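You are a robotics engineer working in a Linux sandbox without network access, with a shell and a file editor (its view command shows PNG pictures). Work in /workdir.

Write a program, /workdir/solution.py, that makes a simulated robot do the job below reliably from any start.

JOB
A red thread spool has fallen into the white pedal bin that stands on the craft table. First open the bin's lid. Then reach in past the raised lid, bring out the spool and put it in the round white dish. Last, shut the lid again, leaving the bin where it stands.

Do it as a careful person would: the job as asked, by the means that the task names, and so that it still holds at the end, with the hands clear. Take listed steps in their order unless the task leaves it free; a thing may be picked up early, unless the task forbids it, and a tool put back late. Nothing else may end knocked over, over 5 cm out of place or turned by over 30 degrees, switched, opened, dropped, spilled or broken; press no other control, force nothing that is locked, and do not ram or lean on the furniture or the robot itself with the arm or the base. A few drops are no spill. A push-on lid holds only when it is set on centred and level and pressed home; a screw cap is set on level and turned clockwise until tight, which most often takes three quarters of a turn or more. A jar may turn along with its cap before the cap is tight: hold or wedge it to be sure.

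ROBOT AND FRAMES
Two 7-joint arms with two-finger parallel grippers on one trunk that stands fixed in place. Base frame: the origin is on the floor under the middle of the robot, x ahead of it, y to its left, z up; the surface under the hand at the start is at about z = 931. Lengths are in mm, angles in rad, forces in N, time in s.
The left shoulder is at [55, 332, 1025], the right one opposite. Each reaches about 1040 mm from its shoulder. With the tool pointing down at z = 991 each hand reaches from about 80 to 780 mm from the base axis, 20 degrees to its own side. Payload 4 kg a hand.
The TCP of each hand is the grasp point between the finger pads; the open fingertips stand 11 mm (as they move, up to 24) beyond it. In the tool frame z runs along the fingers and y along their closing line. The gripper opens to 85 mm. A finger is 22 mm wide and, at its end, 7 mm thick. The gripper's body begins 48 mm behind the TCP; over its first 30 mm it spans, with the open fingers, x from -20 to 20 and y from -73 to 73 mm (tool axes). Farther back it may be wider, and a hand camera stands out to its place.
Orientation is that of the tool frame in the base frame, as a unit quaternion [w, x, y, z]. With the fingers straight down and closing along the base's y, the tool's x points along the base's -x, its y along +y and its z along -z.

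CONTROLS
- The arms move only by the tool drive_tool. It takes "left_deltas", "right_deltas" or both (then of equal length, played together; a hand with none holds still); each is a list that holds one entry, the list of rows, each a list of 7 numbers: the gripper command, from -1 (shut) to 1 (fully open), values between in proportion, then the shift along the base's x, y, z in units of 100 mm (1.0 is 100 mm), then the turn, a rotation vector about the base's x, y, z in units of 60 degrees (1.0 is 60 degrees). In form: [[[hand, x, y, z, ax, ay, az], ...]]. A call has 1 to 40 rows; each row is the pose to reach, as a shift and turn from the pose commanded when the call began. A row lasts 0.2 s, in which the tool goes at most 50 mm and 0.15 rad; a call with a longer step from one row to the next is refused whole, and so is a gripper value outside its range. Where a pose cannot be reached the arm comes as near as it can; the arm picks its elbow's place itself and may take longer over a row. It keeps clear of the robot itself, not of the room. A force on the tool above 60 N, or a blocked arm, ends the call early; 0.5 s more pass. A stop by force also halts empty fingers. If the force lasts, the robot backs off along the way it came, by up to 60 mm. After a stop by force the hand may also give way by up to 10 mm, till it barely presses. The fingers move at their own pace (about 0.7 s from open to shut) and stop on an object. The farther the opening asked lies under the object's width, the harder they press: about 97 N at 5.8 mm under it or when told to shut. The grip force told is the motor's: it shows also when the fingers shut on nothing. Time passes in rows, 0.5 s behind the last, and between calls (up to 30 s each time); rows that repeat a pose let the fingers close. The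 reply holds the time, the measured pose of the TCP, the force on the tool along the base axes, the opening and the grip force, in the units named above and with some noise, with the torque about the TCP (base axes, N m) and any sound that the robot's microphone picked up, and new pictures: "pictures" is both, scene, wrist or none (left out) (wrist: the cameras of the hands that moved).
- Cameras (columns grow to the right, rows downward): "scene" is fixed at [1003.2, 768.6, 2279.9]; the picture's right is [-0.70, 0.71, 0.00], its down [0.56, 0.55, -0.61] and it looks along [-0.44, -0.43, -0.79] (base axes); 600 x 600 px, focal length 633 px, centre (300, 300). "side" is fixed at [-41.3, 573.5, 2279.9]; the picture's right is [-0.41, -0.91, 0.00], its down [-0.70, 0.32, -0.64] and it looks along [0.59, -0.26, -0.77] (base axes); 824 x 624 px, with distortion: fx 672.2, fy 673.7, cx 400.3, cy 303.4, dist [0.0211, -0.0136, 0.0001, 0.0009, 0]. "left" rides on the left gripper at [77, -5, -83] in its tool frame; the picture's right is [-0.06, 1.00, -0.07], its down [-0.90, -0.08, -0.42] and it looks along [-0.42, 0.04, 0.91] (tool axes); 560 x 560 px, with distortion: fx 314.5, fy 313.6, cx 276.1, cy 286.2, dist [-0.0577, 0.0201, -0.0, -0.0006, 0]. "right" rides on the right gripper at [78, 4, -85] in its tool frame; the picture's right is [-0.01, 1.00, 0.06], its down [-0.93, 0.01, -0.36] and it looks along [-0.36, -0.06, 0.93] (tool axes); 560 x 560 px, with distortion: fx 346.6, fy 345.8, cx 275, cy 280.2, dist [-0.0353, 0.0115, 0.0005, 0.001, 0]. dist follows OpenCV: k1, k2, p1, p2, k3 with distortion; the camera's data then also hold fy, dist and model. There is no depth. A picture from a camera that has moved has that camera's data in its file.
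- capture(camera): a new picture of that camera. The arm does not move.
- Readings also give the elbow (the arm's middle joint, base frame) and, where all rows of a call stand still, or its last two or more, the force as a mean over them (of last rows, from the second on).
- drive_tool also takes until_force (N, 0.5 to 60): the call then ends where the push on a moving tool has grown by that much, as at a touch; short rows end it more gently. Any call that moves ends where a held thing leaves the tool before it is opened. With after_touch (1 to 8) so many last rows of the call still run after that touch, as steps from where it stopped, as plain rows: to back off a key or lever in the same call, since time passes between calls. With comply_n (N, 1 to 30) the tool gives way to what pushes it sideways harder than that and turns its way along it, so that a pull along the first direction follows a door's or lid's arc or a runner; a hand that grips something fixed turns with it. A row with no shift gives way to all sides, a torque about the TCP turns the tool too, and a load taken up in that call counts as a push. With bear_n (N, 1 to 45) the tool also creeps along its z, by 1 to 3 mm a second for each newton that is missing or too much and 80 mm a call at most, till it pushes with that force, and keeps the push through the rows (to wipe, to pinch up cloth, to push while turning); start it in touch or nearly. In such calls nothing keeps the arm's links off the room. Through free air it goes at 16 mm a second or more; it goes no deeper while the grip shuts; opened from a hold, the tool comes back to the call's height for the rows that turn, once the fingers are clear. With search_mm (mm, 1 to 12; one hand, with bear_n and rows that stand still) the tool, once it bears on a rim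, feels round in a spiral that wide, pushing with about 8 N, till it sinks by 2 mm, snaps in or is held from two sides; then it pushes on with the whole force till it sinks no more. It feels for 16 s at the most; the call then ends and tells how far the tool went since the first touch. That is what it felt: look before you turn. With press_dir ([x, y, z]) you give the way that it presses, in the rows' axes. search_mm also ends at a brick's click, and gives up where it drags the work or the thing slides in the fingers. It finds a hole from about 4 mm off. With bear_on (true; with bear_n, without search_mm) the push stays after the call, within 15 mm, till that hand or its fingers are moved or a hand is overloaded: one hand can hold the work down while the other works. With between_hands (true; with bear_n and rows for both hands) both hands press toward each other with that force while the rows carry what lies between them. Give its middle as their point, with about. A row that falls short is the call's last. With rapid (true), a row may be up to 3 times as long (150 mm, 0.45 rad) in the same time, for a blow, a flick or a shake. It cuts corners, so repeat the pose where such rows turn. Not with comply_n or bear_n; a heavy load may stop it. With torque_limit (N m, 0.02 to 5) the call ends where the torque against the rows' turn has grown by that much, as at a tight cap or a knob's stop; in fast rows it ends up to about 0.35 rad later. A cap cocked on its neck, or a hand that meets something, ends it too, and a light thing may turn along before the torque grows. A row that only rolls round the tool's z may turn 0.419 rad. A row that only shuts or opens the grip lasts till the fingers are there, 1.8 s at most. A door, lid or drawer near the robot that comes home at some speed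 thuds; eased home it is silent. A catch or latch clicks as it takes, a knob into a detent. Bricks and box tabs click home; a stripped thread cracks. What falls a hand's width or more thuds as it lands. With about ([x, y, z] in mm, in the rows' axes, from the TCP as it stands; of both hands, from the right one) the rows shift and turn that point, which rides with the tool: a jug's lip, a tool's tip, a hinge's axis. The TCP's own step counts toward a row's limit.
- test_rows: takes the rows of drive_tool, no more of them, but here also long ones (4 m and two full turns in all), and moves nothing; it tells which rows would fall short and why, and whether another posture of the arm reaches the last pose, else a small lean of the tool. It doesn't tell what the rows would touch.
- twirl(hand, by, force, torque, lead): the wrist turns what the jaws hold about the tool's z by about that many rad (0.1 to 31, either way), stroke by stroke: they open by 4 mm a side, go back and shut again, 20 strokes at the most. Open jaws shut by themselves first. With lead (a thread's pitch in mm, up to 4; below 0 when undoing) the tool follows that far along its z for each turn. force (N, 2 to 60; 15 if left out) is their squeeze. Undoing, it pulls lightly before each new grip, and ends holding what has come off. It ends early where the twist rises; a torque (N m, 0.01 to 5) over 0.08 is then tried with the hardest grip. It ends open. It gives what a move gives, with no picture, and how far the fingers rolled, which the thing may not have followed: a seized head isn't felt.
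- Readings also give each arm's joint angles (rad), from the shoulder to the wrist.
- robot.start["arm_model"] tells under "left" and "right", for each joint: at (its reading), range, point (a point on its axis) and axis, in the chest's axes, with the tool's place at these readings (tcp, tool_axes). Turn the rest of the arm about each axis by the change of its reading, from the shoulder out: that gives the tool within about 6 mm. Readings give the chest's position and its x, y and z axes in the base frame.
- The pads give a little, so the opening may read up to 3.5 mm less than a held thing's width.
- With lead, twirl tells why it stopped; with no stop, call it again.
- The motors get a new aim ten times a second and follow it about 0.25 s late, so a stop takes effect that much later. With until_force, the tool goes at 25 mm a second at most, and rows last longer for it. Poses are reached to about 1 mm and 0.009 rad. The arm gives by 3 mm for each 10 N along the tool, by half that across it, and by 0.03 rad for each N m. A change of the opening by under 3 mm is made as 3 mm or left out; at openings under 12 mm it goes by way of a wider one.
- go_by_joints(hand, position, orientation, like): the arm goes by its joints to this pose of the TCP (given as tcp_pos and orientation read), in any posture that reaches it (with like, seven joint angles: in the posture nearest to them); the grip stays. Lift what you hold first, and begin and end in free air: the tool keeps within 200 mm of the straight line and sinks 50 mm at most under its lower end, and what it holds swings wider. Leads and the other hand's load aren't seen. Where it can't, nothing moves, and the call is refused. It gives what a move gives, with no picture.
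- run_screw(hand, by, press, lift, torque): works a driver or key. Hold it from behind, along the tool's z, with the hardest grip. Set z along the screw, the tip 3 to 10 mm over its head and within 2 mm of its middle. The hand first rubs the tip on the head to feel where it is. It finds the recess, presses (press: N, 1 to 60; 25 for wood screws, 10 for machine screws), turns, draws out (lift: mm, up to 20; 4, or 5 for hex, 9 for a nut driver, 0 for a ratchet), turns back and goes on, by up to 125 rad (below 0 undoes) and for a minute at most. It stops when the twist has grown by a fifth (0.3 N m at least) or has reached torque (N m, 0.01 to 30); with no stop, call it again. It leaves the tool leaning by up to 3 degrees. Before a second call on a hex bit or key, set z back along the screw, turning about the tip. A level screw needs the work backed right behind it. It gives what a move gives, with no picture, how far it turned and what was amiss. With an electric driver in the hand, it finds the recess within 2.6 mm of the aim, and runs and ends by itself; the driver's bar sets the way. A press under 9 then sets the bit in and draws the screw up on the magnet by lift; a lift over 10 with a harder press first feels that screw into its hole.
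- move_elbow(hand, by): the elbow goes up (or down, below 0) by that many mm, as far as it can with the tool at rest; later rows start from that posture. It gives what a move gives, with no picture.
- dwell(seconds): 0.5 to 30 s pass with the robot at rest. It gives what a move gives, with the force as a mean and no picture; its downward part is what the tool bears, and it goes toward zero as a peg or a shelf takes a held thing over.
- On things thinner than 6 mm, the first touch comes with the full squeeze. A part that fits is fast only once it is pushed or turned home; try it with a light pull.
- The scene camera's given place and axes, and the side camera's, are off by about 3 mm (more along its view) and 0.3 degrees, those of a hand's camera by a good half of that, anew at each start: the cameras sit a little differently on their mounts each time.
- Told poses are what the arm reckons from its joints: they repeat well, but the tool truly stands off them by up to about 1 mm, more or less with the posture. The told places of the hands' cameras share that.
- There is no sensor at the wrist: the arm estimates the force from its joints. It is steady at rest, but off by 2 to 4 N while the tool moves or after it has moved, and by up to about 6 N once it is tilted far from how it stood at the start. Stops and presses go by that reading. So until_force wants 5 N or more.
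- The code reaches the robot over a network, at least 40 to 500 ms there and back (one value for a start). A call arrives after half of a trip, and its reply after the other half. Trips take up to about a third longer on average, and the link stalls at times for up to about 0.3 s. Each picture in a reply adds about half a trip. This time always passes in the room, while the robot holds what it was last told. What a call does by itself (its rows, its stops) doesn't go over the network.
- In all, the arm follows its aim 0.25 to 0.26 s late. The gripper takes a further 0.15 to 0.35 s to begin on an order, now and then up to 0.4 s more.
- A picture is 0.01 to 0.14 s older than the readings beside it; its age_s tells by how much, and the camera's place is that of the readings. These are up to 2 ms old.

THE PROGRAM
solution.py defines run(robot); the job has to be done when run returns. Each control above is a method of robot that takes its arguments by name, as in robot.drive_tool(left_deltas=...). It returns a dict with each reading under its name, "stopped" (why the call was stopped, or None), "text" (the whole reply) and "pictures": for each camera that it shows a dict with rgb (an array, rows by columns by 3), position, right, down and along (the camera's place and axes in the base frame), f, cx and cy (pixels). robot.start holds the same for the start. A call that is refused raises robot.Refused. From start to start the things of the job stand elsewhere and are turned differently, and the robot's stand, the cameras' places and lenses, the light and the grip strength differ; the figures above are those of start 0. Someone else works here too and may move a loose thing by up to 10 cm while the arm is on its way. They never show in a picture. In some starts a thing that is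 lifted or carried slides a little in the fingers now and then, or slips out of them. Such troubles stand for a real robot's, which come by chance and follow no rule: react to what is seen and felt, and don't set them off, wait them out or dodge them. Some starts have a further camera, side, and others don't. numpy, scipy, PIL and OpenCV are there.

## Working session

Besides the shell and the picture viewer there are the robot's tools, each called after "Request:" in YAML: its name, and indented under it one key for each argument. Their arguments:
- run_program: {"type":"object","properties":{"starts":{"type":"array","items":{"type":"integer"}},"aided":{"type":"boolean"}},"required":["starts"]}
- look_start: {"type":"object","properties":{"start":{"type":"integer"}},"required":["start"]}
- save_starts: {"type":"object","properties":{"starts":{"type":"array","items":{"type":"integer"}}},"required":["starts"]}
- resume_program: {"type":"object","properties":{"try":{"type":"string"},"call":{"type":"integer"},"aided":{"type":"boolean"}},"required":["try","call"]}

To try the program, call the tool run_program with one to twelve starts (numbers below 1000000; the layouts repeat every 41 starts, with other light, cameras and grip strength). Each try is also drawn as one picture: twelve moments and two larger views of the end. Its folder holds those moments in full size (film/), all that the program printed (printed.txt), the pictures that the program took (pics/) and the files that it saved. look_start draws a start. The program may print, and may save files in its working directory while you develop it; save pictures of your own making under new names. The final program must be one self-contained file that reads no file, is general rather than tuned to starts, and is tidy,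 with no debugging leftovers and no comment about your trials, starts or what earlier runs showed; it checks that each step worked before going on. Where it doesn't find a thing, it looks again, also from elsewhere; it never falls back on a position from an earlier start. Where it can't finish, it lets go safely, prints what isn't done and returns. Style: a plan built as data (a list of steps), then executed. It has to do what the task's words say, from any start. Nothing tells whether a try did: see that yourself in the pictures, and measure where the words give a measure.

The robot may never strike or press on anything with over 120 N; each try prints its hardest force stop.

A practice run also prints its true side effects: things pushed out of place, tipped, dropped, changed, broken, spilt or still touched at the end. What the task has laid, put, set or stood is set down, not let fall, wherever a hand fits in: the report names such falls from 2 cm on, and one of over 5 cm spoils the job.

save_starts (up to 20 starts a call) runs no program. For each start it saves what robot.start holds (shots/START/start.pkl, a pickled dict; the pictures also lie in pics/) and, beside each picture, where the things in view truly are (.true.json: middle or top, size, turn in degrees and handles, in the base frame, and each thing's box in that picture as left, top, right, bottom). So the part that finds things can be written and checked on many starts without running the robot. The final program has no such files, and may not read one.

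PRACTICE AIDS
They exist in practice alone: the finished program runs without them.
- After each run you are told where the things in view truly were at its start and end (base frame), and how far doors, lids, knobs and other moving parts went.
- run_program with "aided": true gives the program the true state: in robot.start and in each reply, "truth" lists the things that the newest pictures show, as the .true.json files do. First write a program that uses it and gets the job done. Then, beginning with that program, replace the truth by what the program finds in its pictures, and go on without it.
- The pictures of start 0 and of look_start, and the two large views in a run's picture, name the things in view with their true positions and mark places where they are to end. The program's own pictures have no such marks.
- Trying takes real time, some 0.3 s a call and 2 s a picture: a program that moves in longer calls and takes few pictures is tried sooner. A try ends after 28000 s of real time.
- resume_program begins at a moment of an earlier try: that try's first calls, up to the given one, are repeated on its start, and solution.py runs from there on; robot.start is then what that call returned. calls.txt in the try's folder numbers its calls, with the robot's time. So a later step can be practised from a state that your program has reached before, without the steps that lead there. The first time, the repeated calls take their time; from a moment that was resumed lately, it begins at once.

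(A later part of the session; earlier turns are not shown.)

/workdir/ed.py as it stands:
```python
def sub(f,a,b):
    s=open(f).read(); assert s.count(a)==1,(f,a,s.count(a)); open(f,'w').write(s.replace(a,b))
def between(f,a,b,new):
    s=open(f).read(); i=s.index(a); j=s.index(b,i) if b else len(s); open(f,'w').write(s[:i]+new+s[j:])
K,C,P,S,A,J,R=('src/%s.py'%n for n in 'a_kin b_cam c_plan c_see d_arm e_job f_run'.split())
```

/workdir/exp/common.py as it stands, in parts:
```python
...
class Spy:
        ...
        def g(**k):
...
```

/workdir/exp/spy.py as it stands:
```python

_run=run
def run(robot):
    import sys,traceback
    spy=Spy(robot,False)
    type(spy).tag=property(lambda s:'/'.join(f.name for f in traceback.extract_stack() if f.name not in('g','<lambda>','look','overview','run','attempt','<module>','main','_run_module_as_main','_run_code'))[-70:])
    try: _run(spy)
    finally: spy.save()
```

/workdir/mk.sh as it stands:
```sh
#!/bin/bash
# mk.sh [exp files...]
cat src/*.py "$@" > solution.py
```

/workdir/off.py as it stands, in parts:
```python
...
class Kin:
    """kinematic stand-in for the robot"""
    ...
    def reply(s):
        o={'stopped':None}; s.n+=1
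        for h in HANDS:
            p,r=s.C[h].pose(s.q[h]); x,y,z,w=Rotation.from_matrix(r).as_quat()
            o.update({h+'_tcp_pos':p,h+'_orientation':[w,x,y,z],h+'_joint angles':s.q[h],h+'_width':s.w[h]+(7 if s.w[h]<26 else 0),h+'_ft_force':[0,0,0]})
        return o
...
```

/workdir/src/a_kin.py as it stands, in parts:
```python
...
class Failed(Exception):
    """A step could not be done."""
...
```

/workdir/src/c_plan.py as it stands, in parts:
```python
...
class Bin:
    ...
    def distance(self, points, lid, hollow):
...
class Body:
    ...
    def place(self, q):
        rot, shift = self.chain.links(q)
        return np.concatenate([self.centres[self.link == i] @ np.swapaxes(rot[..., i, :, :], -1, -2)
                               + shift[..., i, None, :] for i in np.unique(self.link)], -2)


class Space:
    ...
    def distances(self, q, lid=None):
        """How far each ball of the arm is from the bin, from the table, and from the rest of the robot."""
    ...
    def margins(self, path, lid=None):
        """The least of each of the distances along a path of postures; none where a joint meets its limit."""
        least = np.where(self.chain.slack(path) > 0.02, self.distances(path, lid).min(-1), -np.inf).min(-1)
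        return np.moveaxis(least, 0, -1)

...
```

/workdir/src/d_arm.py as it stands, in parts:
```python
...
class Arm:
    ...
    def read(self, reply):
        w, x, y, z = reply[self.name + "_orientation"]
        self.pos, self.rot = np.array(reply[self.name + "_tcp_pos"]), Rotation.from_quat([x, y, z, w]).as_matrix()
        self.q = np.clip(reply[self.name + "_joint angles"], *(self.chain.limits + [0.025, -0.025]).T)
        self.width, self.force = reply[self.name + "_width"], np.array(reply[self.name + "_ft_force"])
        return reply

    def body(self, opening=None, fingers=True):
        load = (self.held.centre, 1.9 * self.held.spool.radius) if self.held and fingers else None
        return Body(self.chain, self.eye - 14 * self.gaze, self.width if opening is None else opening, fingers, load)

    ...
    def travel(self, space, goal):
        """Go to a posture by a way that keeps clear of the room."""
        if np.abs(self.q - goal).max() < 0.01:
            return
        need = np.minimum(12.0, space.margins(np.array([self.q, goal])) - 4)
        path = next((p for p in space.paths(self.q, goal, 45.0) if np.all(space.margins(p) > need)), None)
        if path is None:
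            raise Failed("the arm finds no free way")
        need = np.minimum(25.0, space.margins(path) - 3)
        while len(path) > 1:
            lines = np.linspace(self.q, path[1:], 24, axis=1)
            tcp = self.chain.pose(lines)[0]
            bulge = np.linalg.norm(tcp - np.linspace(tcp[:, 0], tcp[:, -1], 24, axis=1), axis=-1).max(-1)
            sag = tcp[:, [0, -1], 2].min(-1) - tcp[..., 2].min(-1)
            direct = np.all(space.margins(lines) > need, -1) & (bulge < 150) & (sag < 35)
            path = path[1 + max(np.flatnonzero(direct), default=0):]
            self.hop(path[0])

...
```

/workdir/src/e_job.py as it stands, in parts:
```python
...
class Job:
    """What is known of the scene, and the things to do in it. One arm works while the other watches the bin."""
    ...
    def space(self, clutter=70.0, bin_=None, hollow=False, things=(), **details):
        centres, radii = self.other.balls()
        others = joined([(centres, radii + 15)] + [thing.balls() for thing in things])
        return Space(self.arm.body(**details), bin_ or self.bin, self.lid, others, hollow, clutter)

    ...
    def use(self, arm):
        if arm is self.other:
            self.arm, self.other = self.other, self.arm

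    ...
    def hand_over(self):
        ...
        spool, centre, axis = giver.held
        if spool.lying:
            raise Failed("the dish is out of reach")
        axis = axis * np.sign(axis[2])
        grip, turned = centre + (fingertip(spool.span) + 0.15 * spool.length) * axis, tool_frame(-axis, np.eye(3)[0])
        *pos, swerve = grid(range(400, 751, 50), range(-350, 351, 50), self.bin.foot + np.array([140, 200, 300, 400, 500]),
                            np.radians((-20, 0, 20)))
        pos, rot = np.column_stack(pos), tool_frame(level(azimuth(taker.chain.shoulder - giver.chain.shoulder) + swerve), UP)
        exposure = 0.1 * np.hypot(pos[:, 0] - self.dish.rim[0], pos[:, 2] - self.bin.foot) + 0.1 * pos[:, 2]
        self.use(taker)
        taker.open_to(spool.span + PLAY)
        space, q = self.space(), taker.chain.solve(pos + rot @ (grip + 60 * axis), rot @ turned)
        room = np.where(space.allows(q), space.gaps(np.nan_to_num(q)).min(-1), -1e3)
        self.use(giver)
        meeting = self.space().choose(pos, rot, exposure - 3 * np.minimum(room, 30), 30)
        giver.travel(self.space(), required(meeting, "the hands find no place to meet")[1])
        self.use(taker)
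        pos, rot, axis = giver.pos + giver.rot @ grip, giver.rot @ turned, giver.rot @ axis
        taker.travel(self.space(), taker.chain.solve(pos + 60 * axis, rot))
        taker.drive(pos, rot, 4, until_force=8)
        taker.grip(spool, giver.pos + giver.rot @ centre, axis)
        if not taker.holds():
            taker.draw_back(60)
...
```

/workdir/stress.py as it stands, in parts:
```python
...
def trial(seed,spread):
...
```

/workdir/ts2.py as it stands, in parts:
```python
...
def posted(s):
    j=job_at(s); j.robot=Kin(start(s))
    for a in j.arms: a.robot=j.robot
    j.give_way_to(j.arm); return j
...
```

```bash
cd /workdir && cat src/f_run.py; cat stress.py; cat ts2.py; cat off.py; wc -l src/*
```

```text
# ---------------------------------------------------------------- the plan

# `back`: how many steps to go back when the check fails. `vital`: whether the later steps depend on this one.
Step = namedtuple("Step", "name action check back vital", defaults=(0, True))

PLAN = [
    Step("find the bin", Job.find_bin, lambda job: job.bin_found),
    Step("find the dish", Job.find_dish, lambda job: job.dish is not None),
    Step("open the lid", Job.open_lid, Job.lid_is_open),
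    Step("bring out the spool", Job.fetch_spool, Job.spool_is_out, back=1),
    Step("put the spool in the dish", Job.put_spool, lambda job: job.spool_placed, back=2),
    Step("have the bin where it stood", Job.restore_bin, Job.bin_is_home, back=3, vital=False),
    Step("shut the lid", Job.shut_lid, Job.lid_is_shut),
    Step("leave the bin shut and in its place", Job.withdraw, Job.bin_is_left, back=5),
]
GIVING_UP = [("lay the spool aside", Job.lay_spool_aside), ("put the bin back", Job.restore_bin),
             ("take the hands away", Job.withdraw)]
TRIES = 4


def attempt(job, name, action):
    try:
        action(job)
    except (Failed, ValueError, job.robot.Refused) as trouble:
        print(f"{name}: {trouble}")


def run(robot):
    job, at, failures = Job(robot), 0, [0] * len(PLAN)
    while at < len(PLAN):
        step = PLAN[at]
        attempt(job, step.name, step.action)
        if step.check(job):
            at += 1
            continue
        failures[at] += 1
        if job.bin_found:
            attempt(job, "look at the bin again", Job.measure_bin)
        if failures[at] < TRIES:
            at -= step.back
        elif step.vital:
            for name, action in GIVING_UP if job.bin_found else []:
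                attempt(job, name, action)
            job.undone += [rest.name for rest in PLAN[at:] if not (job.bin_found and rest.check(job))]
            break
        else:
            job.undone.append(step.name)
            at += 1
    print("Not done: " + "; ".join(job.undone) if job.undone else "The job is done.")
# whole-job kinematic dry run with perfect perception on (perturbed) layouts: stress.py seed0 n [spread]
import sys,io
from off import *
def trial(seed,spread):
    s=seed%41; rng=np.random.default_rng(seed); j=job_at(s); B=j.bin; D=j.dish
    d=spread*rng.uniform(-1,1,8)
    k=1+0.04*d[3]; foot=min(B.foot+25*d[2],1015); B=Bin(B.mouth[0]+45*d[0],B.mouth[1]+70*d[1],B.radius*k,foot,foot+B.height*(k+0.02*d[7]),B.facing+0.35*d[4])
    D=Dish(D.foot[0]+45*d[0]+15*d[5],D.foot[1]+70*d[1]+15*d[6],foot+1,D.radius)
    j.robot=Kin(start(s)); j.bin=j.home=j.dish=None
    for a in j.arms: a.robot=j.robot
    j.least=99; gb=j.robot.go_by_joints
    def go(hand,like,**k):
        b=j.arms[hand=='right'].body(); j.least=min(j.least,(j.bin.distance(b.place(np.linspace(j.robot.q[hand],like,40)),j.lid,True)-b.radii).min()+(8 if j.in_bin() else 0)); return gb(hand,like)
    j.robot.go_by_joints=go
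    c,r=j.balls()
    if (B.distance(c,0,False)-r).min()<10: return None
    g=run.__globals__; j.look=lambda arm=None:View(start(s)['pictures']['scene']); j.overview=j.look
    g['guess_bin']=g['survey_bin']=lambda *a:(B,1); g['find_offset']=lambda *a:np.zeros(3); g['find_dish']=g['track_dish']=lambda *a:D
    j.measure_bin=lambda:True; Job.measure_bin=lambda self:True; g['track_floor']=lambda v,b:b; g['shows_spool_in']=lambda *a:True
    off=level(rng.uniform(0,6.3))*rng.choice([0,70])*(spread>0)
    g['find_spool_in_bin']=lambda v,b:Spool(*(b.mouth+off)[:2],b.floor,0.108*b.radius); g['likeliest_spool']=lambda v,sp,l:sp[0]
    J0=g['Job']; g['Job']=type('J',(),{'__new__':lambda c,r:j,'measure_bin':J0.measure_bin}); out=io.StringIO()
    try:
        with contextlib.redirect_stdout(out): run(j.robot)
    finally: g['Job']=J0
    return B,off,(('least %.0f\n'%j.least if j.least<7 else '')+out.getvalue()).strip().split('\n')
if __name__=='__main__':
    a,n=int(sys.argv[1]),int(sys.argv[2]); spread=float(sys.argv[3]); tot=bad=0
    for seed in range(a,a+n):
        r=trial(seed,spread)
        if r is None: continue
        B,off,L=r; tot+=1; L=[l for l in L if 'drawing' not in l]; bad+='Not' in L[-1]
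        if len(L)>1 or 'Not' in L[-1]: print(seed,seed%41,B.params.round(1),'off' if off.any() else '','FAIL' if 'Not' in L[-1] else 'ok',sorted(set(L[:-1])),flush=True)
    print('total',tot,'bad',bad)
# which constraint kills plan_swing
import sys
from off import *
import inspect
src=open('src/c_plan.py').read(); f=src[src.index('def plan_swing('):src.index('def hanging(')]
f=f.replace("        usable = space.allows(q).all(-1)\n","        usable = space.allows(q).all(-1); print('  allowed',usable.sum(),end='')\n")
f=f.replace("    if not best:","    print('  smooth',usable.sum(),end='')\n    if not best:")
f=f.replace("    return next(((Swing","    global DBG; DBG=(q,room,slack,angles,styles); print('  room ok',(room>6).sum(),'slack ok',(slack>.08).sum(),'both',((room>6)&(slack>.08)).sum(),'max room',room.max().round(1),end='')\n    return next(((Swing")
exec(f)
def posted(s):
    j=job_at(s); j.robot=Kin(start(s))
    for a in j.arms: a.robot=j.robot
    j.give_way_to(j.arm); return j
if __name__=='__main__':
  for s in map(int,sys.argv[1:]):
    j=posted(s); print(s,j.bin.params,'tab rel',np.degrees(wrap(j.bin.facing-j.toward(j.bin.mouth)-np.pi)).round())
    for k in range(2):
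        for shut in (False,True):
            j.lid=1.64*shut; print(j.arm.name,'shut' if shut else 'open',end=''); DBG=None
            sp=j.space(0.0,opening=60.0,fingers=False); r=plan_swing(sp,shut); print(' ->',r is not None)
            if r is None and DBG:
                q,room,slack,angles,st=DBG; i=room.argmax(); g=sp.gaps(q[i],np.maximum(angles,0)); a,b=np.unravel_index(g.argmin(),g.shape)
                print('    worst at step',a,'link',sp.body.link[b],sp.body.place(q[i,a])[b],sp.body.radii[b],'q',q[i,a],'slack',slack[i].round(2))
        j.give_way_to(j.other)
import os
os.environ['OMP_NUM_THREADS']=os.environ['OPENBLAS_NUM_THREADS']='1'
import glob,time,json
for _f in sorted(glob.glob('src/*.py')): exec(compile(open(_f).read(),_f,'exec'))
from tt import truth,start,ids
np.set_printoptions(suppress=True,precision=2,linewidth=170)
def tbin(s):
    T=truth(s); l=T['pedal bin lid']; pv=np.array(l['pivot']); h=np.array(l['handles'][0]); fa=azimuth(h-pv)
    if 'pedal bin' in T:
        b=T['pedal bin']; return Bin(*b['centre'][:2],b['size'][0]/2,*b['foot_top_z'],fa)
    R=np.linalg.norm((h-pv)[:2])/2.095; c=pv+R*level(fa)
    return Bin(c[0],c[1],R,T['white sorting dish']['foot_top_z'][0]-1.5,pv[2]-4,fa)
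def chains(S): return {h:Chain(S['arm_model'][h],np.array(S['chest position'])) for h in HANDS}
def load(f):
    d=json.load(open(f+'.json')); d['rgb']=cv2.imread(f+'.png')[:,:,::-1]; return d
class FakeRobot:
    def __init__(s,S): s.start=S
def job_at(s):
    S=start(s); j=Job(FakeRobot(S)); B=j.bin=tbin(s); j.home=B.mouth
    d=truth(s)['white sorting dish']; j.dish=Dish(*d['centre'][:2],d['foot_top_z'][0],d['size'][0]/2)
    j.arm,j.other=sorted((j.arm,j.other),key=lambda a:np.linalg.norm((a.chain.shoulder-B.mouth)[:2]))
    return j
class Kin:
    """kinematic stand-in for the robot"""
    class Refused(Exception): pass
    def __init__(s,S): s.start=S; s.C=chains(S); s.q={h:np.array(S[h+'_joint angles']) for h in HANDS}; s.w={h:85. for h in HANDS}; s.n=0; s.hold=0
    def reply(s):
        o={'stopped':None}; s.n+=1
        for h in HANDS:
            p,r=s.C[h].pose(s.q[h]); x,y,z,w=Rotation.from_matrix(r).as_quat()
            o.update({h+'_tcp_pos':p,h+'_orientation':[w,x,y,z],h+'_joint angles':s.q[h],h+'_width':s.w[h]+(7 if s.w[h]<26 else 0),h+'_ft_force':[0,0,0]})
        return o
    def go_by_joints(s,hand,like,**k): s.q[hand]=np.array(like); return s.reply()
    def move_elbow(s,hand,by): s.q[hand]=s.C[hand].solve(*s.C[hand].pose(s.q[hand])); return s.reply()
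    def drive_tool(s,**k):
        h='left' if 'left_deltas' in k else 'right'; rows=np.array(k[h+'_deltas'][0]); p,r=s.C[h].pose(s.q[h])
        s.q[h]=s.C[h].follow(s.q[h],p+100*rows[:,1:4],Rotation.from_rotvec(rows[:,4:]*np.radians(60)).as_matrix()@r)[-1]; s.w[h]=(rows[-1,0]+1)*42.5
        return s.reply()
  138 src/a_kin.py
  149 src/b_cam.py
  506 src/c_plan.py
  200 src/c_see.py
  158 src/d_arm.py
  488 src/e_job.py
   51 src/f_run.py
 1690 total
```

```bash
cd /workdir && sed -n 165,245p src/c_plan.py; nproc; cat > t34.py <<'E'
from ts2 import *
j=posted(34)
a=j.arms[0]; j.use(a)
j.robot.q['left']=np.array([1.42,0.79,-0.17,1.71,1.54,1.78,-0.91]); a.read(j.robot.reply()); a.aim=(a.pos,a.rot)
gb=j.robot.go_by_joints
def go(hand,like,**k):
    b=a.body(); print('hop',np.round(like,2),'bin gap',(j.bin.distance(b.place(np.linspace(j.robot.q[hand],like,60)),j.lid,True)-b.radii).min().round(1)); return gb(hand,like)
j.robot.go_by_joints=go
t=time.time()
print(j.space().margins(a.q[None]))
a.travel(j.space(),np.array([-0.96,-0.27,0.04,2.31,-1.1,1.64,2.58])); print(time.time()-t)
E
python3 t34.py
```

```text
def outside(*excess):
    """Signed distance from a solid, given by how much a point exceeds each of its bounds."""
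    return np.sqrt(sum(np.maximum(e, 0) ** 2 for e in excess)) + np.minimum(np.maximum.reduce(excess), 0)


def fingertip(opening):
    """How far the fingertips stand beyond the TCP at this opening."""
    return np.sqrt(57 ** 2 - (opening / 2 - 5) ** 2) - 32.5


class Body:
    """An arm with its hand, as a set of balls."""

    def __init__(self, chain, camera, opening, fingers=True, load=None):
        shoulder, elbow, wrist = chain.points[[1, 3, 5]]
        balls = [(2, shoulder + t * (elbow - shoulder), 58) for t in (0.5, 0.65, 0.8)] + [(3, elbow, 68)]
        balls += [(3, elbow + t * (wrist - elbow), r) for t, r in ((0.2, 57), (0.33, 48), (0.42, 44), (0.48, 42), (0.53, 40))]
        balls += [(3, elbow + t * (wrist - elbow), 39) for t in np.linspace(0.58, 1, 10)]
        balls += [(4, wrist + side * chain.axes[5], 38) for side in (-22, 22)]
        hand = [((0, 0, z), 38) for z in np.linspace(-285, -122, 8)]
        hand += [((-38, 0, -108), 19), ((-38, 0, -92), 19), ((55, 0, -110), 10), (camera, 22)]
        hand += [((60, y, -149), 19) for y in (-34, 0, 34)]
        for side in (-1, 1):
            hand += [((0, side * 18, -76), 27), ((0, side * (48 + 0.09 * opening), -65 - 0.25 * opening), 16)]
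            if fingers:
                hand += [((0, side * (opening / 2 + 16), fingertip(opening) - 50), 17)]
                hand += [((x, side * (opening / 2 + 4), fingertip(opening) - z), 4.5)
                         for x in (-7, 7) for z in (4, 18)]
        if load is not None:
            hand.append(load)
        balls += [(6, chain.tcp + chain.tool @ np.array(c, float), r) for c, r in hand]
        self.chain = chain
        self.link, self.centres, self.radii = (np.array(column) for column in zip(*balls))

    def place(self, q):
        rot, shift = self.chain.links(q)
        return np.concatenate([self.centres[self.link == i] @ np.swapaxes(rot[..., i, :, :], -1, -2)
                               + shift[..., i, None, :] for i in np.unique(self.link)], -2)


class Space:
    """The room as one arm has to mind it, and the ways through it."""

    def __init__(self, body, bin_, lid, others, hollow=False, clutter=0.0):
        self.body, self.chain, self.bin, self.lid = body, body.chain, bin_, lid
        self.others, self.hollow, self.clutter = others, hollow, clutter
        self.bounds = self.chain.limits + [0.12, -0.12]
        self.bounds[3, 0], self.bounds[5, 0] = 0.3, 0.4

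    def distances(self, q, lid=None):
        """How far each ball of the arm is from the bin, from the table, and from the rest of the robot."""
        p = self.body.place(q)
        bin_ = self.bin.distance(p, self.lid if lid is None else lid, self.hollow)
        table = outside(p[..., 2] - self.bin.foot - self.clutter, 120 - p[..., 0])
        mast = np.hypot(p[..., 0], p[..., 1]) - np.where(p[..., 2] > 1600, 150, 70)
        plate = outside(p[..., 0] - 150, np.abs(p[..., 1]) - 450, p[..., 2] - 780)
        own = p - self.chain.shoulder
        shoulder = outside(np.hypot(own[..., 0], own[..., 1]) - 75, own[..., 2] - 70)
        centres, radii = self.others
        apart = np.sum(p * p, -1)[..., None] - 2 * p @ centres.T + np.sum(centres * centres, -1)
        rest = np.minimum.reduce([mast, plate, shoulder, (np.sqrt(np.abs(apart)) - radii).min(-1)])
        return np.stack([bin_, table, rest]) - self.body.radii

    def gaps(self, q):
        """The free distance round each ball of the arm."""
        return self.distances(q).min(0)

    def allows(self, q):
        """Whether the joints are well within their limits, and the wrist is not right over the shoulder."""
        with np.errstate(invalid="ignore"):
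            return np.all((q >= self.bounds[:, 0]) & (q <= self.bounds[:, 1]), -1) & (self.chain.outreach(q) > 110)

    def choose(self, pos, rot, cost, enough):
        """Of many tool poses, the one with most room for its cost: (index, posture, room), or None."""
        q = self.chain.solve(pos, rot)
        usable = np.flatnonzero(self.allows(q))
        if not len(usable):
            return None
        gaps = self.gaps(q[usable])
2
[ 53.73 150.34 -23.03]
hop [ 1.13  0.64 -0.15  1.81  0.98  1.89 -0.29] bin gap 15.3
hop [-0.22  0.05 -0.02  2.07 -0.39  1.64  1.5 ] bin gap 34.9
hop [-0.96 -0.27  0.04  2.31 -1.1   1.64  2.58] bin gap 174.9
0.43453145027160645
```

```bash
cd /workdir && (python3 stress.py 0 21 0.25 > /tmp/s1.txt 2>&1 & python3 stress.py 21 20 0.25 > /tmp/s2.txt 2>&1 & wait); cat /tmp/s1.txt /tmp/s2.txt
```

```text
2 2 [ 596.6  429.9  125.   877.9 1215.6   -1.7]  ok ['least 5']
3 3 [ 644.7 -142.2  125.2  800.8 1140.2   -2.6]  ok ['least 0']
10 10 [ 618.3  316.8  125.6  876.1 1217.9   -2. ] off ok ['least 5']
11 11 [ 581.6  359.   127.8  941.3 1296.5   -2. ] off ok ['least 7']
14 14 [ 698.4 -238.9  115.3  786.5 1098.4   -2.9] off ok ['least 3']
total 21 bad 0
30 30 [ 594.1  370.5  128.7  894.9 1217.2   -2. ] off ok ['least 6']
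32 32 [ 560.4  394.5  124.6  882.5 1234.8   -2. ] off ok ['least 7']
36 36 [ 688.8  201.4  136.2  949.9 1320.6   -1.7]  ok ['least -30', 'put the spool in the dish: the hand fell short']
38 38 [ 574.7  494.2  143.9  948.8 1319.7   -1.9] off ok ['least 2']
total 20 bad 0
```

```bash
cd /workdir && cat > t36.py <<'E'
import sys,traceback
from stress import *
seed=int(sys.argv[1]); spread=float(sys.argv[2])
import builtins
gb0=Kin.go_by_joints; dt0=Kin.drive_tool
cur={}
J0=Job.space
def sp(self,*a,**k): cur['j']=self; return J0(self,*a,**k)
Job.space=sp
def where(): return '>'.join(f.name for f in traceback.extract_stack() if 'src/' in f.filename and f.name not in('run','attempt'))
def go(s,hand,like,**k):
    j=cur['j']; b=j.arms[hand=='right'].body(); g=j.bin.distance(b.place(np.linspace(s.q[hand],like,40)),j.lid,True)-b.radii
    i,k=np.unravel_index(g.argmin(),g.shape)
    print('go',hand,np.round(like,2),'gap %.0f at %d ball %d link %d'%(g.min(),i,k,b.link[k]),where(),file=sys.stderr); return gb0(s,hand,like)
def dt(s,**k):
    r=dt0(s,**k); h='left' if 'left_deltas' in k else 'right'; j=cur['j']; b=j.arms[h=='right'].body(); g=j.bin.distance(b.place(s.q[h]),j.lid,True)-b.radii
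    print('dr',h,s.q[h].round(2),'gap %.0f'%g.min(),where(),file=sys.stderr); return r
Kin.go_by_joints=go; Kin.drive_tool=dt
print(trial(seed,spread))
E
python3 t36.py 36 0.25 2>&1 | cut -c1-200 | tail -60
```

```text
dr left [ 0.13  0.32 -0.02  1.38  0.02  1.36  1.1 ] gap -21 fetch_spool>fetch_from_bin>shove_bin>drive
dr left [ 0.14  0.36 -0.01  1.32  0.02  1.38  1.1 ] gap 14 fetch_spool>fetch_from_bin>shove_bin>move>drive
dr left [ 0.14  0.36 -0.01  1.32  0.02  1.38  1.1 ] gap 14 fetch_spool>fetch_from_bin>shove_bin>open_to>drive
dr left [ 0.14  0.36 -0.01  1.32  0.02  1.38  1.1 ] gap 15 fetch_spool>fetch_from_bin>look_inside>open_to>drive
dr left [ 0.28  0.54  0.19  0.72 -0.1   1.86  0.06] gap 30 fetch_spool>fetch_from_bin>look_inside>hover>thread>move>drive
go left [ 0.2   0.54  0.    0.71 -0.    1.86  0.  ] gap 30 at 21 ball 32 link 6 fetch_spool>fetch_from_bin>look_inside>hover>thread>right_elbow>swing_joints
dr left [ 0.2   0.54  0.    0.71 -0.    1.86  0.  ] gap 30 fetch_spool>fetch_from_bin>grasp>open_to>drive
dr left [ 0.2   0.5  -0.01  1.1   0.    1.52 -0.  ] gap 30 fetch_spool>fetch_from_bin>grasp>thread>move>drive
dr left [ 0.19  0.5  -0.01  1.13  0.    1.49 -0.  ] gap 24 fetch_spool>fetch_from_bin>grasp>drive
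dr left [ 0.19  0.51 -0.01  1.22  0.    1.38 -0.  ] gap 2 fetch_spool>fetch_from_bin>grasp>drive
dr left [ 0.19  0.51 -0.01  1.22  0.    1.38 -0.  ] gap 2 fetch_spool>fetch_from_bin>grasp>grip>open_to>drive
dr left [ 0.2   0.5  -0.01  1.1   0.    1.52 -0.  ] gap 30 fetch_spool>fetch_from_bin>grasp>drive
dr left [ 0.2   0.54 -0.    0.71 -0.    1.86  0.  ] gap 30 fetch_spool>fetch_from_bin>leave_bin>hover>thread>move>drive
dr left [ 0.2   0.22 -0.    0.54 -0.    1.77  0.  ] gap 64 fetch_spool>fetch_from_bin>leave_bin>thread>move>drive
dr right [-0.69 -0.05  0.    1.74 -1.44  1.69  1.71] gap 342 put_spool>hand_over>open_to>drive
go left [-0.1   0.02 -0.    0.3   0.05  1.61  0.18] gap -14 at 32 ball 50 link 6 put_spool>hand_over>travel>hop>swing_joints
go left [-0.39  0.42 -0.    0.3  -0.09  1.68  0.51] gap -16 at 22 ball 44 link 6 put_spool>hand_over>travel>hop>swing_joints
go left [-0.33  1.2   0.    0.34 -1.48  1.72  1.56] gap -13 at 17 ball 35 link 6 put_spool>hand_over>travel>hop>swing_joints
go left [-0.26  1.25  0.    0.35 -1.56  1.83  1.6 ] gap -16 at 39 ball 44 link 6 put_spool>hand_over>travel>hop>swing_joints
go right [ 0.14  1.17  0.    0.57 -1.62  1.44  1.74] gap 60 at 39 ball 39 link 6 put_spool>hand_over>travel>hop>swing_joints
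dr right [ 0.22  1.22  0.    0.45 -1.63  1.36  1.68] gap 26 put_spool>hand_over>drive
dr right [ 0.22  1.22  0.    0.45 -1.63  1.36  1.68] gap 26 put_spool>hand_over>grip>open_to>drive
dr left [-0.26  1.25 -0.    0.35 -1.56  1.83  1.6 ] gap -16 put_spool>hand_over>let_go>open_to>drive
dr left [-0.34  1.2   0.01  0.48 -1.54  1.91  1.68] gap -21 put_spool>hand_over>draw_back>move>drive
go right [ 0.29  1.08  0.    0.39 -0.48  0.86  0.48] gap 24 at 0 ball 50 link 6 put_spool>carry_to>travel>hop>swing_joints
go right [ 0.33  1.09  0.    0.4  -0.    0.7   0.  ] gap 163 at 0 ball 37 link 6 put_spool>carry_to>travel>hop>swing_joints
dr right [ 0.33  1.21  0.    0.31 -0.01  0.68  0.  ] gap 169 put_spool>set_down>drive
dr right [ 0.33  1.2   0.    0.39 -0.    0.61  0.  ] gap 169 put_spool>set_down>drive
dr right [ 0.33  1.2   0.    0.39 -0.    0.61  0.  ] gap 169 put_spool>set_down>let_go>open_to>drive
dr right [ 0.33  1.1   0.    0.36 -0.    0.74  0.  ] gap 167 put_spool>set_down>move>drive
go right [ 0.36  0.75  0.    0.68  0.1   0.99 -0.08] gap 155 at 25 ball 20 link 4 put_spool>check_dish>look_at>face>travel>hop>swing_joints
go right [-0.69 -0.    0.    1.68 -1.4   1.86  1.73] gap 162 at 0 ball 20 link 4 restore_bin>look_inside>turn_to>give_way_to>face>travel>hop>swing_joints
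dr left [-0.34  1.2   0.01  0.48 -1.54  1.91  1.68] gap -21 restore_bin>look_inside>open_to>drive
go left [-0.5   0.5   0.    0.35 -0.95  1.18  1.16] gap -21 at 1 ball 45 link 6 restore_bin>look_inside>hover>travel>hop>swing_joints
go left [-0.44  0.45  0.    0.33 -1.    1.19  1.1 ] gap -27 at 27 ball 44 link 6 restore_bin>look_inside>hover>travel>hop>swing_joints
go left [-0.39  0.39  0.    0.31 -1.05  1.21  1.05] gap -30 at 11 ball 43 link 6 restore_bin>look_inside>hover>travel>hop>swing_joints
go left [ 0.2   0.22  0.    0.54 -0.    1.77  0.  ] gap -20 at 1 ball 29 link 6 restore_bin>look_inside>hover>travel>hop>swing_joints
dr left [ 0.2   0.54  0.    0.71 -0.    1.86  0.  ] gap 30 restore_bin>look_inside>hover>thread>move>drive
dr left [ 0.02  0.42 -0.35  1.22  0.37  1.19  1.86] gap 24 restore_bin>shove_bin>thread>move>drive
go left [0.23 0.4  0.   1.23 0.19 1.16 1.98] gap 24 at 39 ball 39 link 6 restore_bin>shove_bin>thread>right_elbow>swing_joints
dr left [0.23 0.4  0.   1.23 0.19 1.16 1.98] gap 24 restore_bin>shove_bin>open_to>drive
dr left [0.23 0.81 0.01 0.5  0.16 1.47 2.05] gap -38 restore_bin>shove_bin>drive
dr left [0.23 0.74 0.01 0.64 0.17 1.4  2.04] gap 14 restore_bin>shove_bin>move>drive
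dr left [0.23 0.74 0.01 0.64 0.17 1.4  2.04] gap 14 restore_bin>shove_bin>open_to>drive
dr left [0.23 0.74 0.01 0.64 0.17 1.4  2.04] gap 19 restore_bin>look_inside>open_to>drive
dr left [ 0.24  0.74  0.22  0.36 -0.17  1.86  0.04] gap 29 restore_bin>look_inside>hover>thread>move>drive
go left [ 0.2   0.74  0.    0.36 -0.    1.85  0.  ] gap 29 at 0 ball 29 link 6 restore_bin>look_inside>hover>thread>right_elbow>swing_joints
dr left [ 0.2   0.45 -0.01  0.31  0.    1.62  0.  ] gap 61 restore_bin>leave_bin>thread>move>drive
dr left [ 0.2   0.45 -0.01  0.31  0.    1.62  0.  ] gap 61 shut_lid>swing_lid>open_to>drive
go left [ 0.33  0.11 -0.    0.68  0.73  0.97 -0.58] gap 6 at 26 ball 38 link 6 shut_lid>swing_lid>travel>hop>swing_joints
go left [ 0.32  0.12 -0.    0.85  0.92  0.87 -0.75] gap 9 at 39 ball 39 link 6 shut_lid>swing_lid>travel>hop>swing_joints
dr left [ 0.24  0.23  0.    0.71  0.81  0.84 -0.66] gap 7 shut_lid>swing_lid>move>drive
dr left [ 0.65  0.28 -0.07  0.84  1.24  1.04 -0.21] gap 164 shut_lid>swing_lid>move>drive
dr left [ 0.93  0.53  0.    1.08  1.55  1.36 -0.08] gap 19 shut_lid>swing_lid>move>drive
dr left [ 0.94  0.55  0.03  1.19  1.61  1.36 -0.14] gap 11 shut_lid>swing_lid>move>drive
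dr left [ 1.03  0.53  0.01  1.23  1.61  1.46 -0.16] gap 17 shut_lid>swing_lid>draw_back>move>drive
go left [ 1.02  0.05  0.01  1.46  1.56  1.41 -0.12] gap 12 at 5 ball 48 link 6 withdraw>look_at>face>travel>hop>swing_joints
go left [-0.43 -0.21  0.    1.42 -0.08  1.56  0.65] gap 45 at 7 ball 48 link 6 withdraw>look_at>face>travel>hop>swing_joints
go left [-1.04 -0.39  0.    1.55 -1.16  1.64  1.13] gap 182 at 34 ball 41 link 6 withdraw>look_at>face>travel>hop>swing_joints
(<off.Bin object at 0x7f0a149afed0>, array([0., 0., 0.]), ['least -30', 'The spool is out of reach: drawing the bin 117 mm nearer, to be put back.', 'put the spool in the dish: the hand fell short', '
```

```bash
cd /workdir && python3 - <<'E'
from ed import *
sub(A,'''        need = np.minimum(12.0, space.margins(np.array([self.q, goal])) - 4)
''','''        if space.distances(goal)[0].min() < 0:
            raise Failed("the bin is in the way")
        need = np.minimum(12.0, space.margins(np.array([self.q, goal])) - 4)
''')
sub(J,'''        exposure = 0.1 * np.hypot(pos[:, 0] - self.dish.rim[0], pos[:, 2] - self.bin.foot) + 0.1 * pos[:, 2]
''','''        exposure = np.hypot(pos[:, 0] - self.dish.rim[0], pos[:, 2] - self.bin.foot) + pos[:, 2]
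''')
sub(J,'''exposure - 3 * np.minimum(room, 30), 30)''','''exposure / 40 - np.minimum(room, 30), 30)''')
E
python3 t36.py 36 0.25 2>&1 | cut -c1-200 | tail -45
```

```text
dr right [-0.69 -0.05  0.    1.74 -1.44  1.69  1.71] gap 342 put_spool>hand_over>open_to>drive
go left [ 0.21  0.33 -0.    0.54 -0.51  1.62  0.41] gap 28 at 27 ball 50 link 6 put_spool>hand_over>travel>hop>swing_joints
go left [ 0.22  0.64  0.    0.65 -1.51  1.36  1.28] gap 33 at 39 ball 5 link 3 put_spool>hand_over>travel>hop>swing_joints
go right [-0.36  0.73  0.    0.53 -1.72  1.91  1.22] gap 318 at 39 ball 39 link 6 put_spool>hand_over>travel>hop>swing_joints
dr right [-0.26  0.65  0.02  0.66 -1.68  1.82  1.3 ] gap 264 put_spool>hand_over>drive
dr right [-0.26  0.65  0.02  0.66 -1.68  1.82  1.3 ] gap 264 put_spool>hand_over>grip>open_to>drive
dr left [ 0.22  0.64 -0.    0.65 -1.51  1.36  1.28] gap 33 put_spool>hand_over>let_go>open_to>drive
dr left [ 0.11  0.61 -0.01  0.71 -1.54  1.46  1.32] gap 42 put_spool>hand_over>draw_back>move>drive
go left [ 0.03  0.3  -0.01  0.75 -1.5   1.54  1.32] gap 25 at 37 ball 20 link 4 put_spool>hand_over>give_way_to>face>travel>hop>swing_joints
go left [-0.04  0.23 -0.01  0.79 -1.48  1.56  1.33] gap 22 at 16 ball 20 link 4 put_spool>hand_over>give_way_to>face>travel>hop>swing_joints
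go left [-1.02 -0.2  -0.    1.44 -1.26  1.84  1.37] gap 23 at 28 ball 37 link 6 put_spool>hand_over>give_way_to>face>travel>hop>swing_joints
go left [-1.19 -0.26  0.    1.56 -1.22  1.88  1.37] gap 45 at 0 ball 38 link 6 put_spool>hand_over>give_way_to>face>travel>hop>swing_joints
go right [ 0.33  1.09  0.    0.4  -0.    0.7   0.  ] gap 167 at 39 ball 20 link 4 put_spool>carry_to>travel>hop>swing_joints
dr right [ 0.33  1.21  0.    0.31 -0.01  0.68  0.  ] gap 169 put_spool>set_down>drive
dr right [ 0.33  1.2   0.    0.39 -0.    0.61  0.  ] gap 169 put_spool>set_down>drive
dr right [ 0.33  1.2   0.    0.39 -0.    0.61  0.  ] gap 169 put_spool>set_down>let_go>open_to>drive
dr right [ 0.33  1.1   0.    0.36 -0.    0.74  0.  ] gap 167 put_spool>set_down>move>drive
go right [ 0.36  0.75  0.    0.68  0.1   0.99 -0.08] gap 155 at 25 ball 20 link 4 put_spool>check_dish>look_at>face>travel>hop>swing_joints
go right [-0.69 -0.    0.    1.68 -1.4   1.86  1.73] gap 162 at 0 ball 20 link 4 restore_bin>look_inside>turn_to>give_way_to>face>travel>hop>swing_joints
dr left [-1.19 -0.26 -0.    1.56 -1.22  1.88  1.37] gap 66 restore_bin>look_inside>open_to>drive
go left [-0.1   0.05 -0.    0.78 -0.4   1.85  0.35] gap 27 at 33 ball 37 link 6 restore_bin>look_inside>hover>travel>hop>swing_joints
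go left [ 0.2   0.22  0.    0.54 -0.    1.77  0.  ] gap 38 at 5 ball 37 link 6 restore_bin>look_inside>hover>travel>hop>swing_joints
dr left [ 0.2   0.54  0.    0.71 -0.    1.86  0.  ] gap 30 restore_bin>look_inside>hover>thread>move>drive
dr left [ 0.02  0.42 -0.35  1.22  0.37  1.19  1.86] gap 24 restore_bin>shove_bin>thread>move>drive
go left [0.23 0.4  0.   1.23 0.19 1.16 1.98] gap 24 at 39 ball 39 link 6 restore_bin>shove_bin>thread>right_elbow>swing_joints
dr left [0.23 0.4  0.   1.23 0.19 1.16 1.98] gap 24 restore_bin>shove_bin>open_to>drive
dr left [0.23 0.81 0.01 0.5  0.16 1.47 2.05] gap -38 restore_bin>shove_bin>drive
dr left [0.23 0.74 0.01 0.64 0.17 1.4  2.04] gap 14 restore_bin>shove_bin>move>drive
dr left [0.23 0.74 0.01 0.64 0.17 1.4  2.04] gap 14 restore_bin>shove_bin>open_to>drive
dr left [0.23 0.74 0.01 0.64 0.17 1.4  2.04] gap 19 restore_bin>look_inside>open_to>drive
dr left [ 0.24  0.74  0.22  0.36 -0.17  1.86  0.04] gap 29 restore_bin>look_inside>hover>thread>move>drive
go left [ 0.2   0.74  0.    0.36 -0.    1.85  0.  ] gap 29 at 0 ball 29 link 6 restore_bin>look_inside>hover>thread>right_elbow>swing_joints
dr left [ 0.2   0.45 -0.01  0.31  0.    1.62  0.  ] gap 61 restore_bin>leave_bin>thread>move>drive
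dr left [ 0.2   0.45 -0.01  0.31  0.    1.62  0.  ] gap 61 shut_lid>swing_lid>open_to>drive
go left [ 0.33  0.11 -0.    0.68  0.73  0.97 -0.58] gap 6 at 26 ball 38 link 6 shut_lid>swing_lid>travel>hop>swing_joints
go left [ 0.32  0.12 -0.    0.85  0.92  0.87 -0.75] gap 9 at 39 ball 39 link 6 shut_lid>swing_lid>travel>hop>swing_joints
dr left [ 0.24  0.23  0.    0.71  0.81  0.84 -0.66] gap 7 shut_lid>swing_lid>move>drive
dr left [ 0.65  0.28 -0.07  0.84  1.24  1.04 -0.21] gap 164 shut_lid>swing_lid>move>drive
dr left [ 0.93  0.53  0.    1.08  1.55  1.36 -0.08] gap 19 shut_lid>swing_lid>move>drive
dr left [ 0.94  0.55  0.03  1.19  1.61  1.36 -0.14] gap 11 shut_lid>swing_lid>move>drive
dr left [ 1.03  0.53  0.01  1.23  1.61  1.46 -0.16] gap 17 shut_lid>swing_lid>draw_back>move>drive
go left [ 1.02  0.05  0.01  1.46  1.56  1.41 -0.12] gap 12 at 5 ball 48 link 6 withdraw>look_at>face>travel>hop>swing_joints
go left [-0.43 -0.21  0.    1.42 -0.08  1.56  0.65] gap 45 at 7 ball 48 link 6 withdraw>look_at>face>travel>hop>swing_joints
go left [-1.04 -0.39  0.    1.55 -1.16  1.64  1.13] gap 182 at 34 ball 41 link 6 withdraw>look_at>face>travel>hop>swing_joints
(<off.Bin object at 0x7f829e433ed0>, array([0., 0., 0.]), ['least 6', 'The spool is out of reach: drawing the bin 117 mm nearer, to be put back.', 'The job is done.'])
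```

```bash
cd /workdir && (python3 stress.py 41 30 1 > /tmp/s1.txt 2>&1 & python3 stress.py 71 30 1 > /tmp/s2.txt 2>&1 & wait); cat /tmp/s1.txt /tmp/s2.txt; ./mk.sh exp/common.py exp/spy.py; cat anom.sh
```

```text
41 0 [ 567.9  580.5  144.2  912.3 1301.7   -1.9] off ok ['least 1']
42 1 [ 649.7  262.4  139.7  864.9 1226.5   -2.8] off ok ['least 2']
44 3 [ 620.  -166.9  129.7  792.3 1142.8   -2.8] off ok ['least -1']
45 4 [ 673.6  109.   128.1  977.2 1342.4   -2.1] off ok ['least -4']
48 7 [ 610.9  338.4  125.4  871.7 1222.4   -1.8] off ok ['least 5']
55 14 [ 720.9 -182.1  112.   769.9 1077.8   -2.9] off ok ['least 4']
60 19 [ 618.2  215.8  126.8  927.7 1293.1   -2.1] off ok ['least -18']
62 21 [ 526.8  545.7  126.3  985.  1371.3   -1.7]  FAIL ['bring out the spool: the spool lies too deep for the arm']
total 30 bad 1
71 30 [ 577.8  376.9  129.9  913.  1235.7   -2.2]  ok ['least 2']
73 32 [ 567.3  364.5  129.9  872.4 1234.5   -2.3]  ok ['least 6']
76 35 [ 601.6  437.   112.5  901.1 1282.5   -2.6] off ok ['least -1']
83 1 [ 608.5  207.2  135.4  853.5 1198.7   -2.6] off ok ['least 3']
85 3 [ 613.  -137.   124.8  795.1 1136.8   -2.3] off ok ['least 5']
96 14 [ 711.6 -201.3  114.4  786.4 1100.9   -2.9] off ok ['least 0']
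total 30 bad 0
#!/bin/bash
for d in runs/$1_start*; do grep -E "heard|stopped|REFUSED" $d/log.txt | grep -v "drive . 15 .*as much as was asked[^[]*$" | sed -E 's/ q \[[^]]*\]//; s/; the commanded pose is now the measured one//' | cut -c1-190 | sed "s|^|${d##*start} |"; done
```

```bash
cd /workdir && for s in 60 45 44 76 96 41 42 71; do echo == $s; python3 t36.py $s 1 2>&1 | cut -c1-200 | grep -E -B1 -A1 '^go.*gap (-[0-9]+|[0-3]) at'; done
```

```text
== 60
dr left [ 0.47  0.97  0.01  1.03 -1.63  1.47  2.01] gap -18 put_spool>hand_over>draw_back>move>drive
go left [ 0.47  0.6   0.01  0.99 -1.59  1.54  1.94] gap -18 at 0 ball 12 link 3 put_spool>hand_over>give_way_to>face>travel>hop>swing_joints
go left [-1.11 -0.1   0.    1.65 -1.3   1.83  1.6 ] gap 19 at 1 ball 20 link 4 put_spool>hand_over>give_way_to>face>travel>hop>swing_joints
== 45
dr left [ 0.16  0.56 -0.    0.7  -1.63  1.75  1.26] gap -3 put_spool>hand_over>draw_back>move>drive
go left [ 0.04  0.28 -0.    0.8  -1.58  1.78  1.33] gap -4 at 11 ball 20 link 4 put_spool>hand_over>give_way_to>face>travel>hop>swing_joints
go left [-0.9  -0.03  0.    1.56 -1.32  1.85  1.6 ] gap 26 at 26 ball 37 link 6 put_spool>hand_over>give_way_to>face>travel>hop>swing_joints
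== 44
dr right [-0.54  0.26 -0.    2.22 -1.89  0.44  2.24] gap 144 shut_lid>swing_lid>open_to>drive
go right [ 0.13  0.36 -0.    0.94  0.27  0.95  2.09] gap -1 at 22 ball 38 link 6 shut_lid>swing_lid>travel>hop>swing_joints
go right [ 0.65  0.56 -0.    0.46  1.12  1.3   1.96] gap -1 at 25 ball 45 link 6 shut_lid>swing_lid>travel>hop>swing_joints
go right [ 0.76  0.67 -0.    0.42  1.23  1.41  1.97] gap -1 at 36 ball 48 link 6 shut_lid>swing_lid>travel>hop>swing_joints
dr right [ 0.68  0.73 -0.02  0.34  1.19  1.35  2.02] gap 1 shut_lid>swing_lid>move>drive
== 76
dr left [-0.2   0.15 -0.    0.87 -0.    1.41  0.  ] gap 98 shut_lid>swing_lid>open_to>drive
go left [-0.63  0.31 -0.    0.67 -0.95  1.12 -2.16] gap -1 at 36 ball 48 link 6 shut_lid>swing_lid>travel>hop>swing_joints
go left [-0.64  0.32 -0.    0.67 -0.96  1.12 -2.19] gap 1 at 28 ball 48 link 6 shut_lid>swing_lid>travel>hop>swing_joints
dr left [-0.54  0.41  0.02  0.56 -0.89  1.08 -2.25] gap 2 shut_lid>swing_lid>move>drive
== 96
dr right [-0.04  0.38  0.    1.87  0.95  0.41 -1.22] gap 75 shut_lid>swing_lid>open_to>drive
go right [-0.27  0.62  0.    0.86 -1.27  1.09 -1.6 ] gap 0 at 28 ball 46 link 6 shut_lid>swing_lid>travel>hop>swing_joints
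go right [-0.22  0.72  0.    0.79 -1.52  1.2  -1.67] gap 1 at 39 ball 41 link 6 shut_lid>swing_lid>travel>hop>swing_joints
dr right [-0.13  0.79  0.02  0.66 -1.5   1.13 -1.74] gap 0 shut_lid>swing_lid>move>drive
== 41
dr left [-0.46  0.3  -0.    0.46  0.    1.82  0.  ] gap 96 shut_lid>swing_lid>open_to>drive
go left [-0.74  0.27  0.5   0.63 -1.23  1.03  0.72] gap 1 at 37 ball 41 link 6 shut_lid>swing_lid>travel>hop>swing_joints
go left [-0.74  0.3   0.5   0.63 -1.23  1.03  0.72] gap 4 at 38 ball 41 link 6 shut_lid>swing_lid>travel>hop>swing_joints
== 42
dr left [ 0.11  0.39 -0.    0.57  0.    1.73  0.  ] gap 92 fetch_spool>fetch_from_bin>leave_bin>thread>move>drive
go left [ 0.37  0.7  -0.    0.52  0.3   1.12 -0.47] gap 2 at 25 ball 50 link 6 put_spool>carry_to>travel>hop>swing_joints
go left [ 0.44  1.12 -0.    0.61  0.74  0.62 -0.94] gap 6 at 30 ball 10 link 3 put_spool>carry_to>travel>hop>swing_joints
go left [ 0.43  1.14  0.    0.61  0.76  0.61 -0.95] gap 3 at 39 ball 7 link 3 put_spool>carry_to>travel>hop>swing_joints
dr left [ 0.41  1.27 -0.    0.5   0.75  0.59 -0.94] gap -7 put_spool>set_down>drive
--
dr left [ 0.42  1.14 -0.01  0.6   0.75  0.63 -0.93] gap 3 put_spool>set_down>move>drive
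go left [ 0.54  0.83  0.    0.84  0.61  0.86 -0.93] gap 3 at 0 ball 7 link 3 put_spool>check_dish>look_at>face>travel>hop>swing_joints
dr left [ 0.54  0.83  0.    0.84  0.61  0.86 -0.93] gap 61 shut_lid>swing_lid>open_to>drive
== 71
dr left [ 0.58  0.75  0.    0.96  0.82  1.27 -1.45] gap 96 shut_lid>swing_lid>open_to>drive
go left [ 0.15  0.32  0.35  0.65 -0.24  1.24  0.04] gap 2 at 19 ball 38 link 6 shut_lid>swing_lid>travel>hop>swing_joints
go left [-0.09  0.2   0.49  0.59 -0.55  1.24  0.61] gap 7 at 33 ball 39 link 6 shut_lid>swing_lid>travel>hop>swing_joints
```

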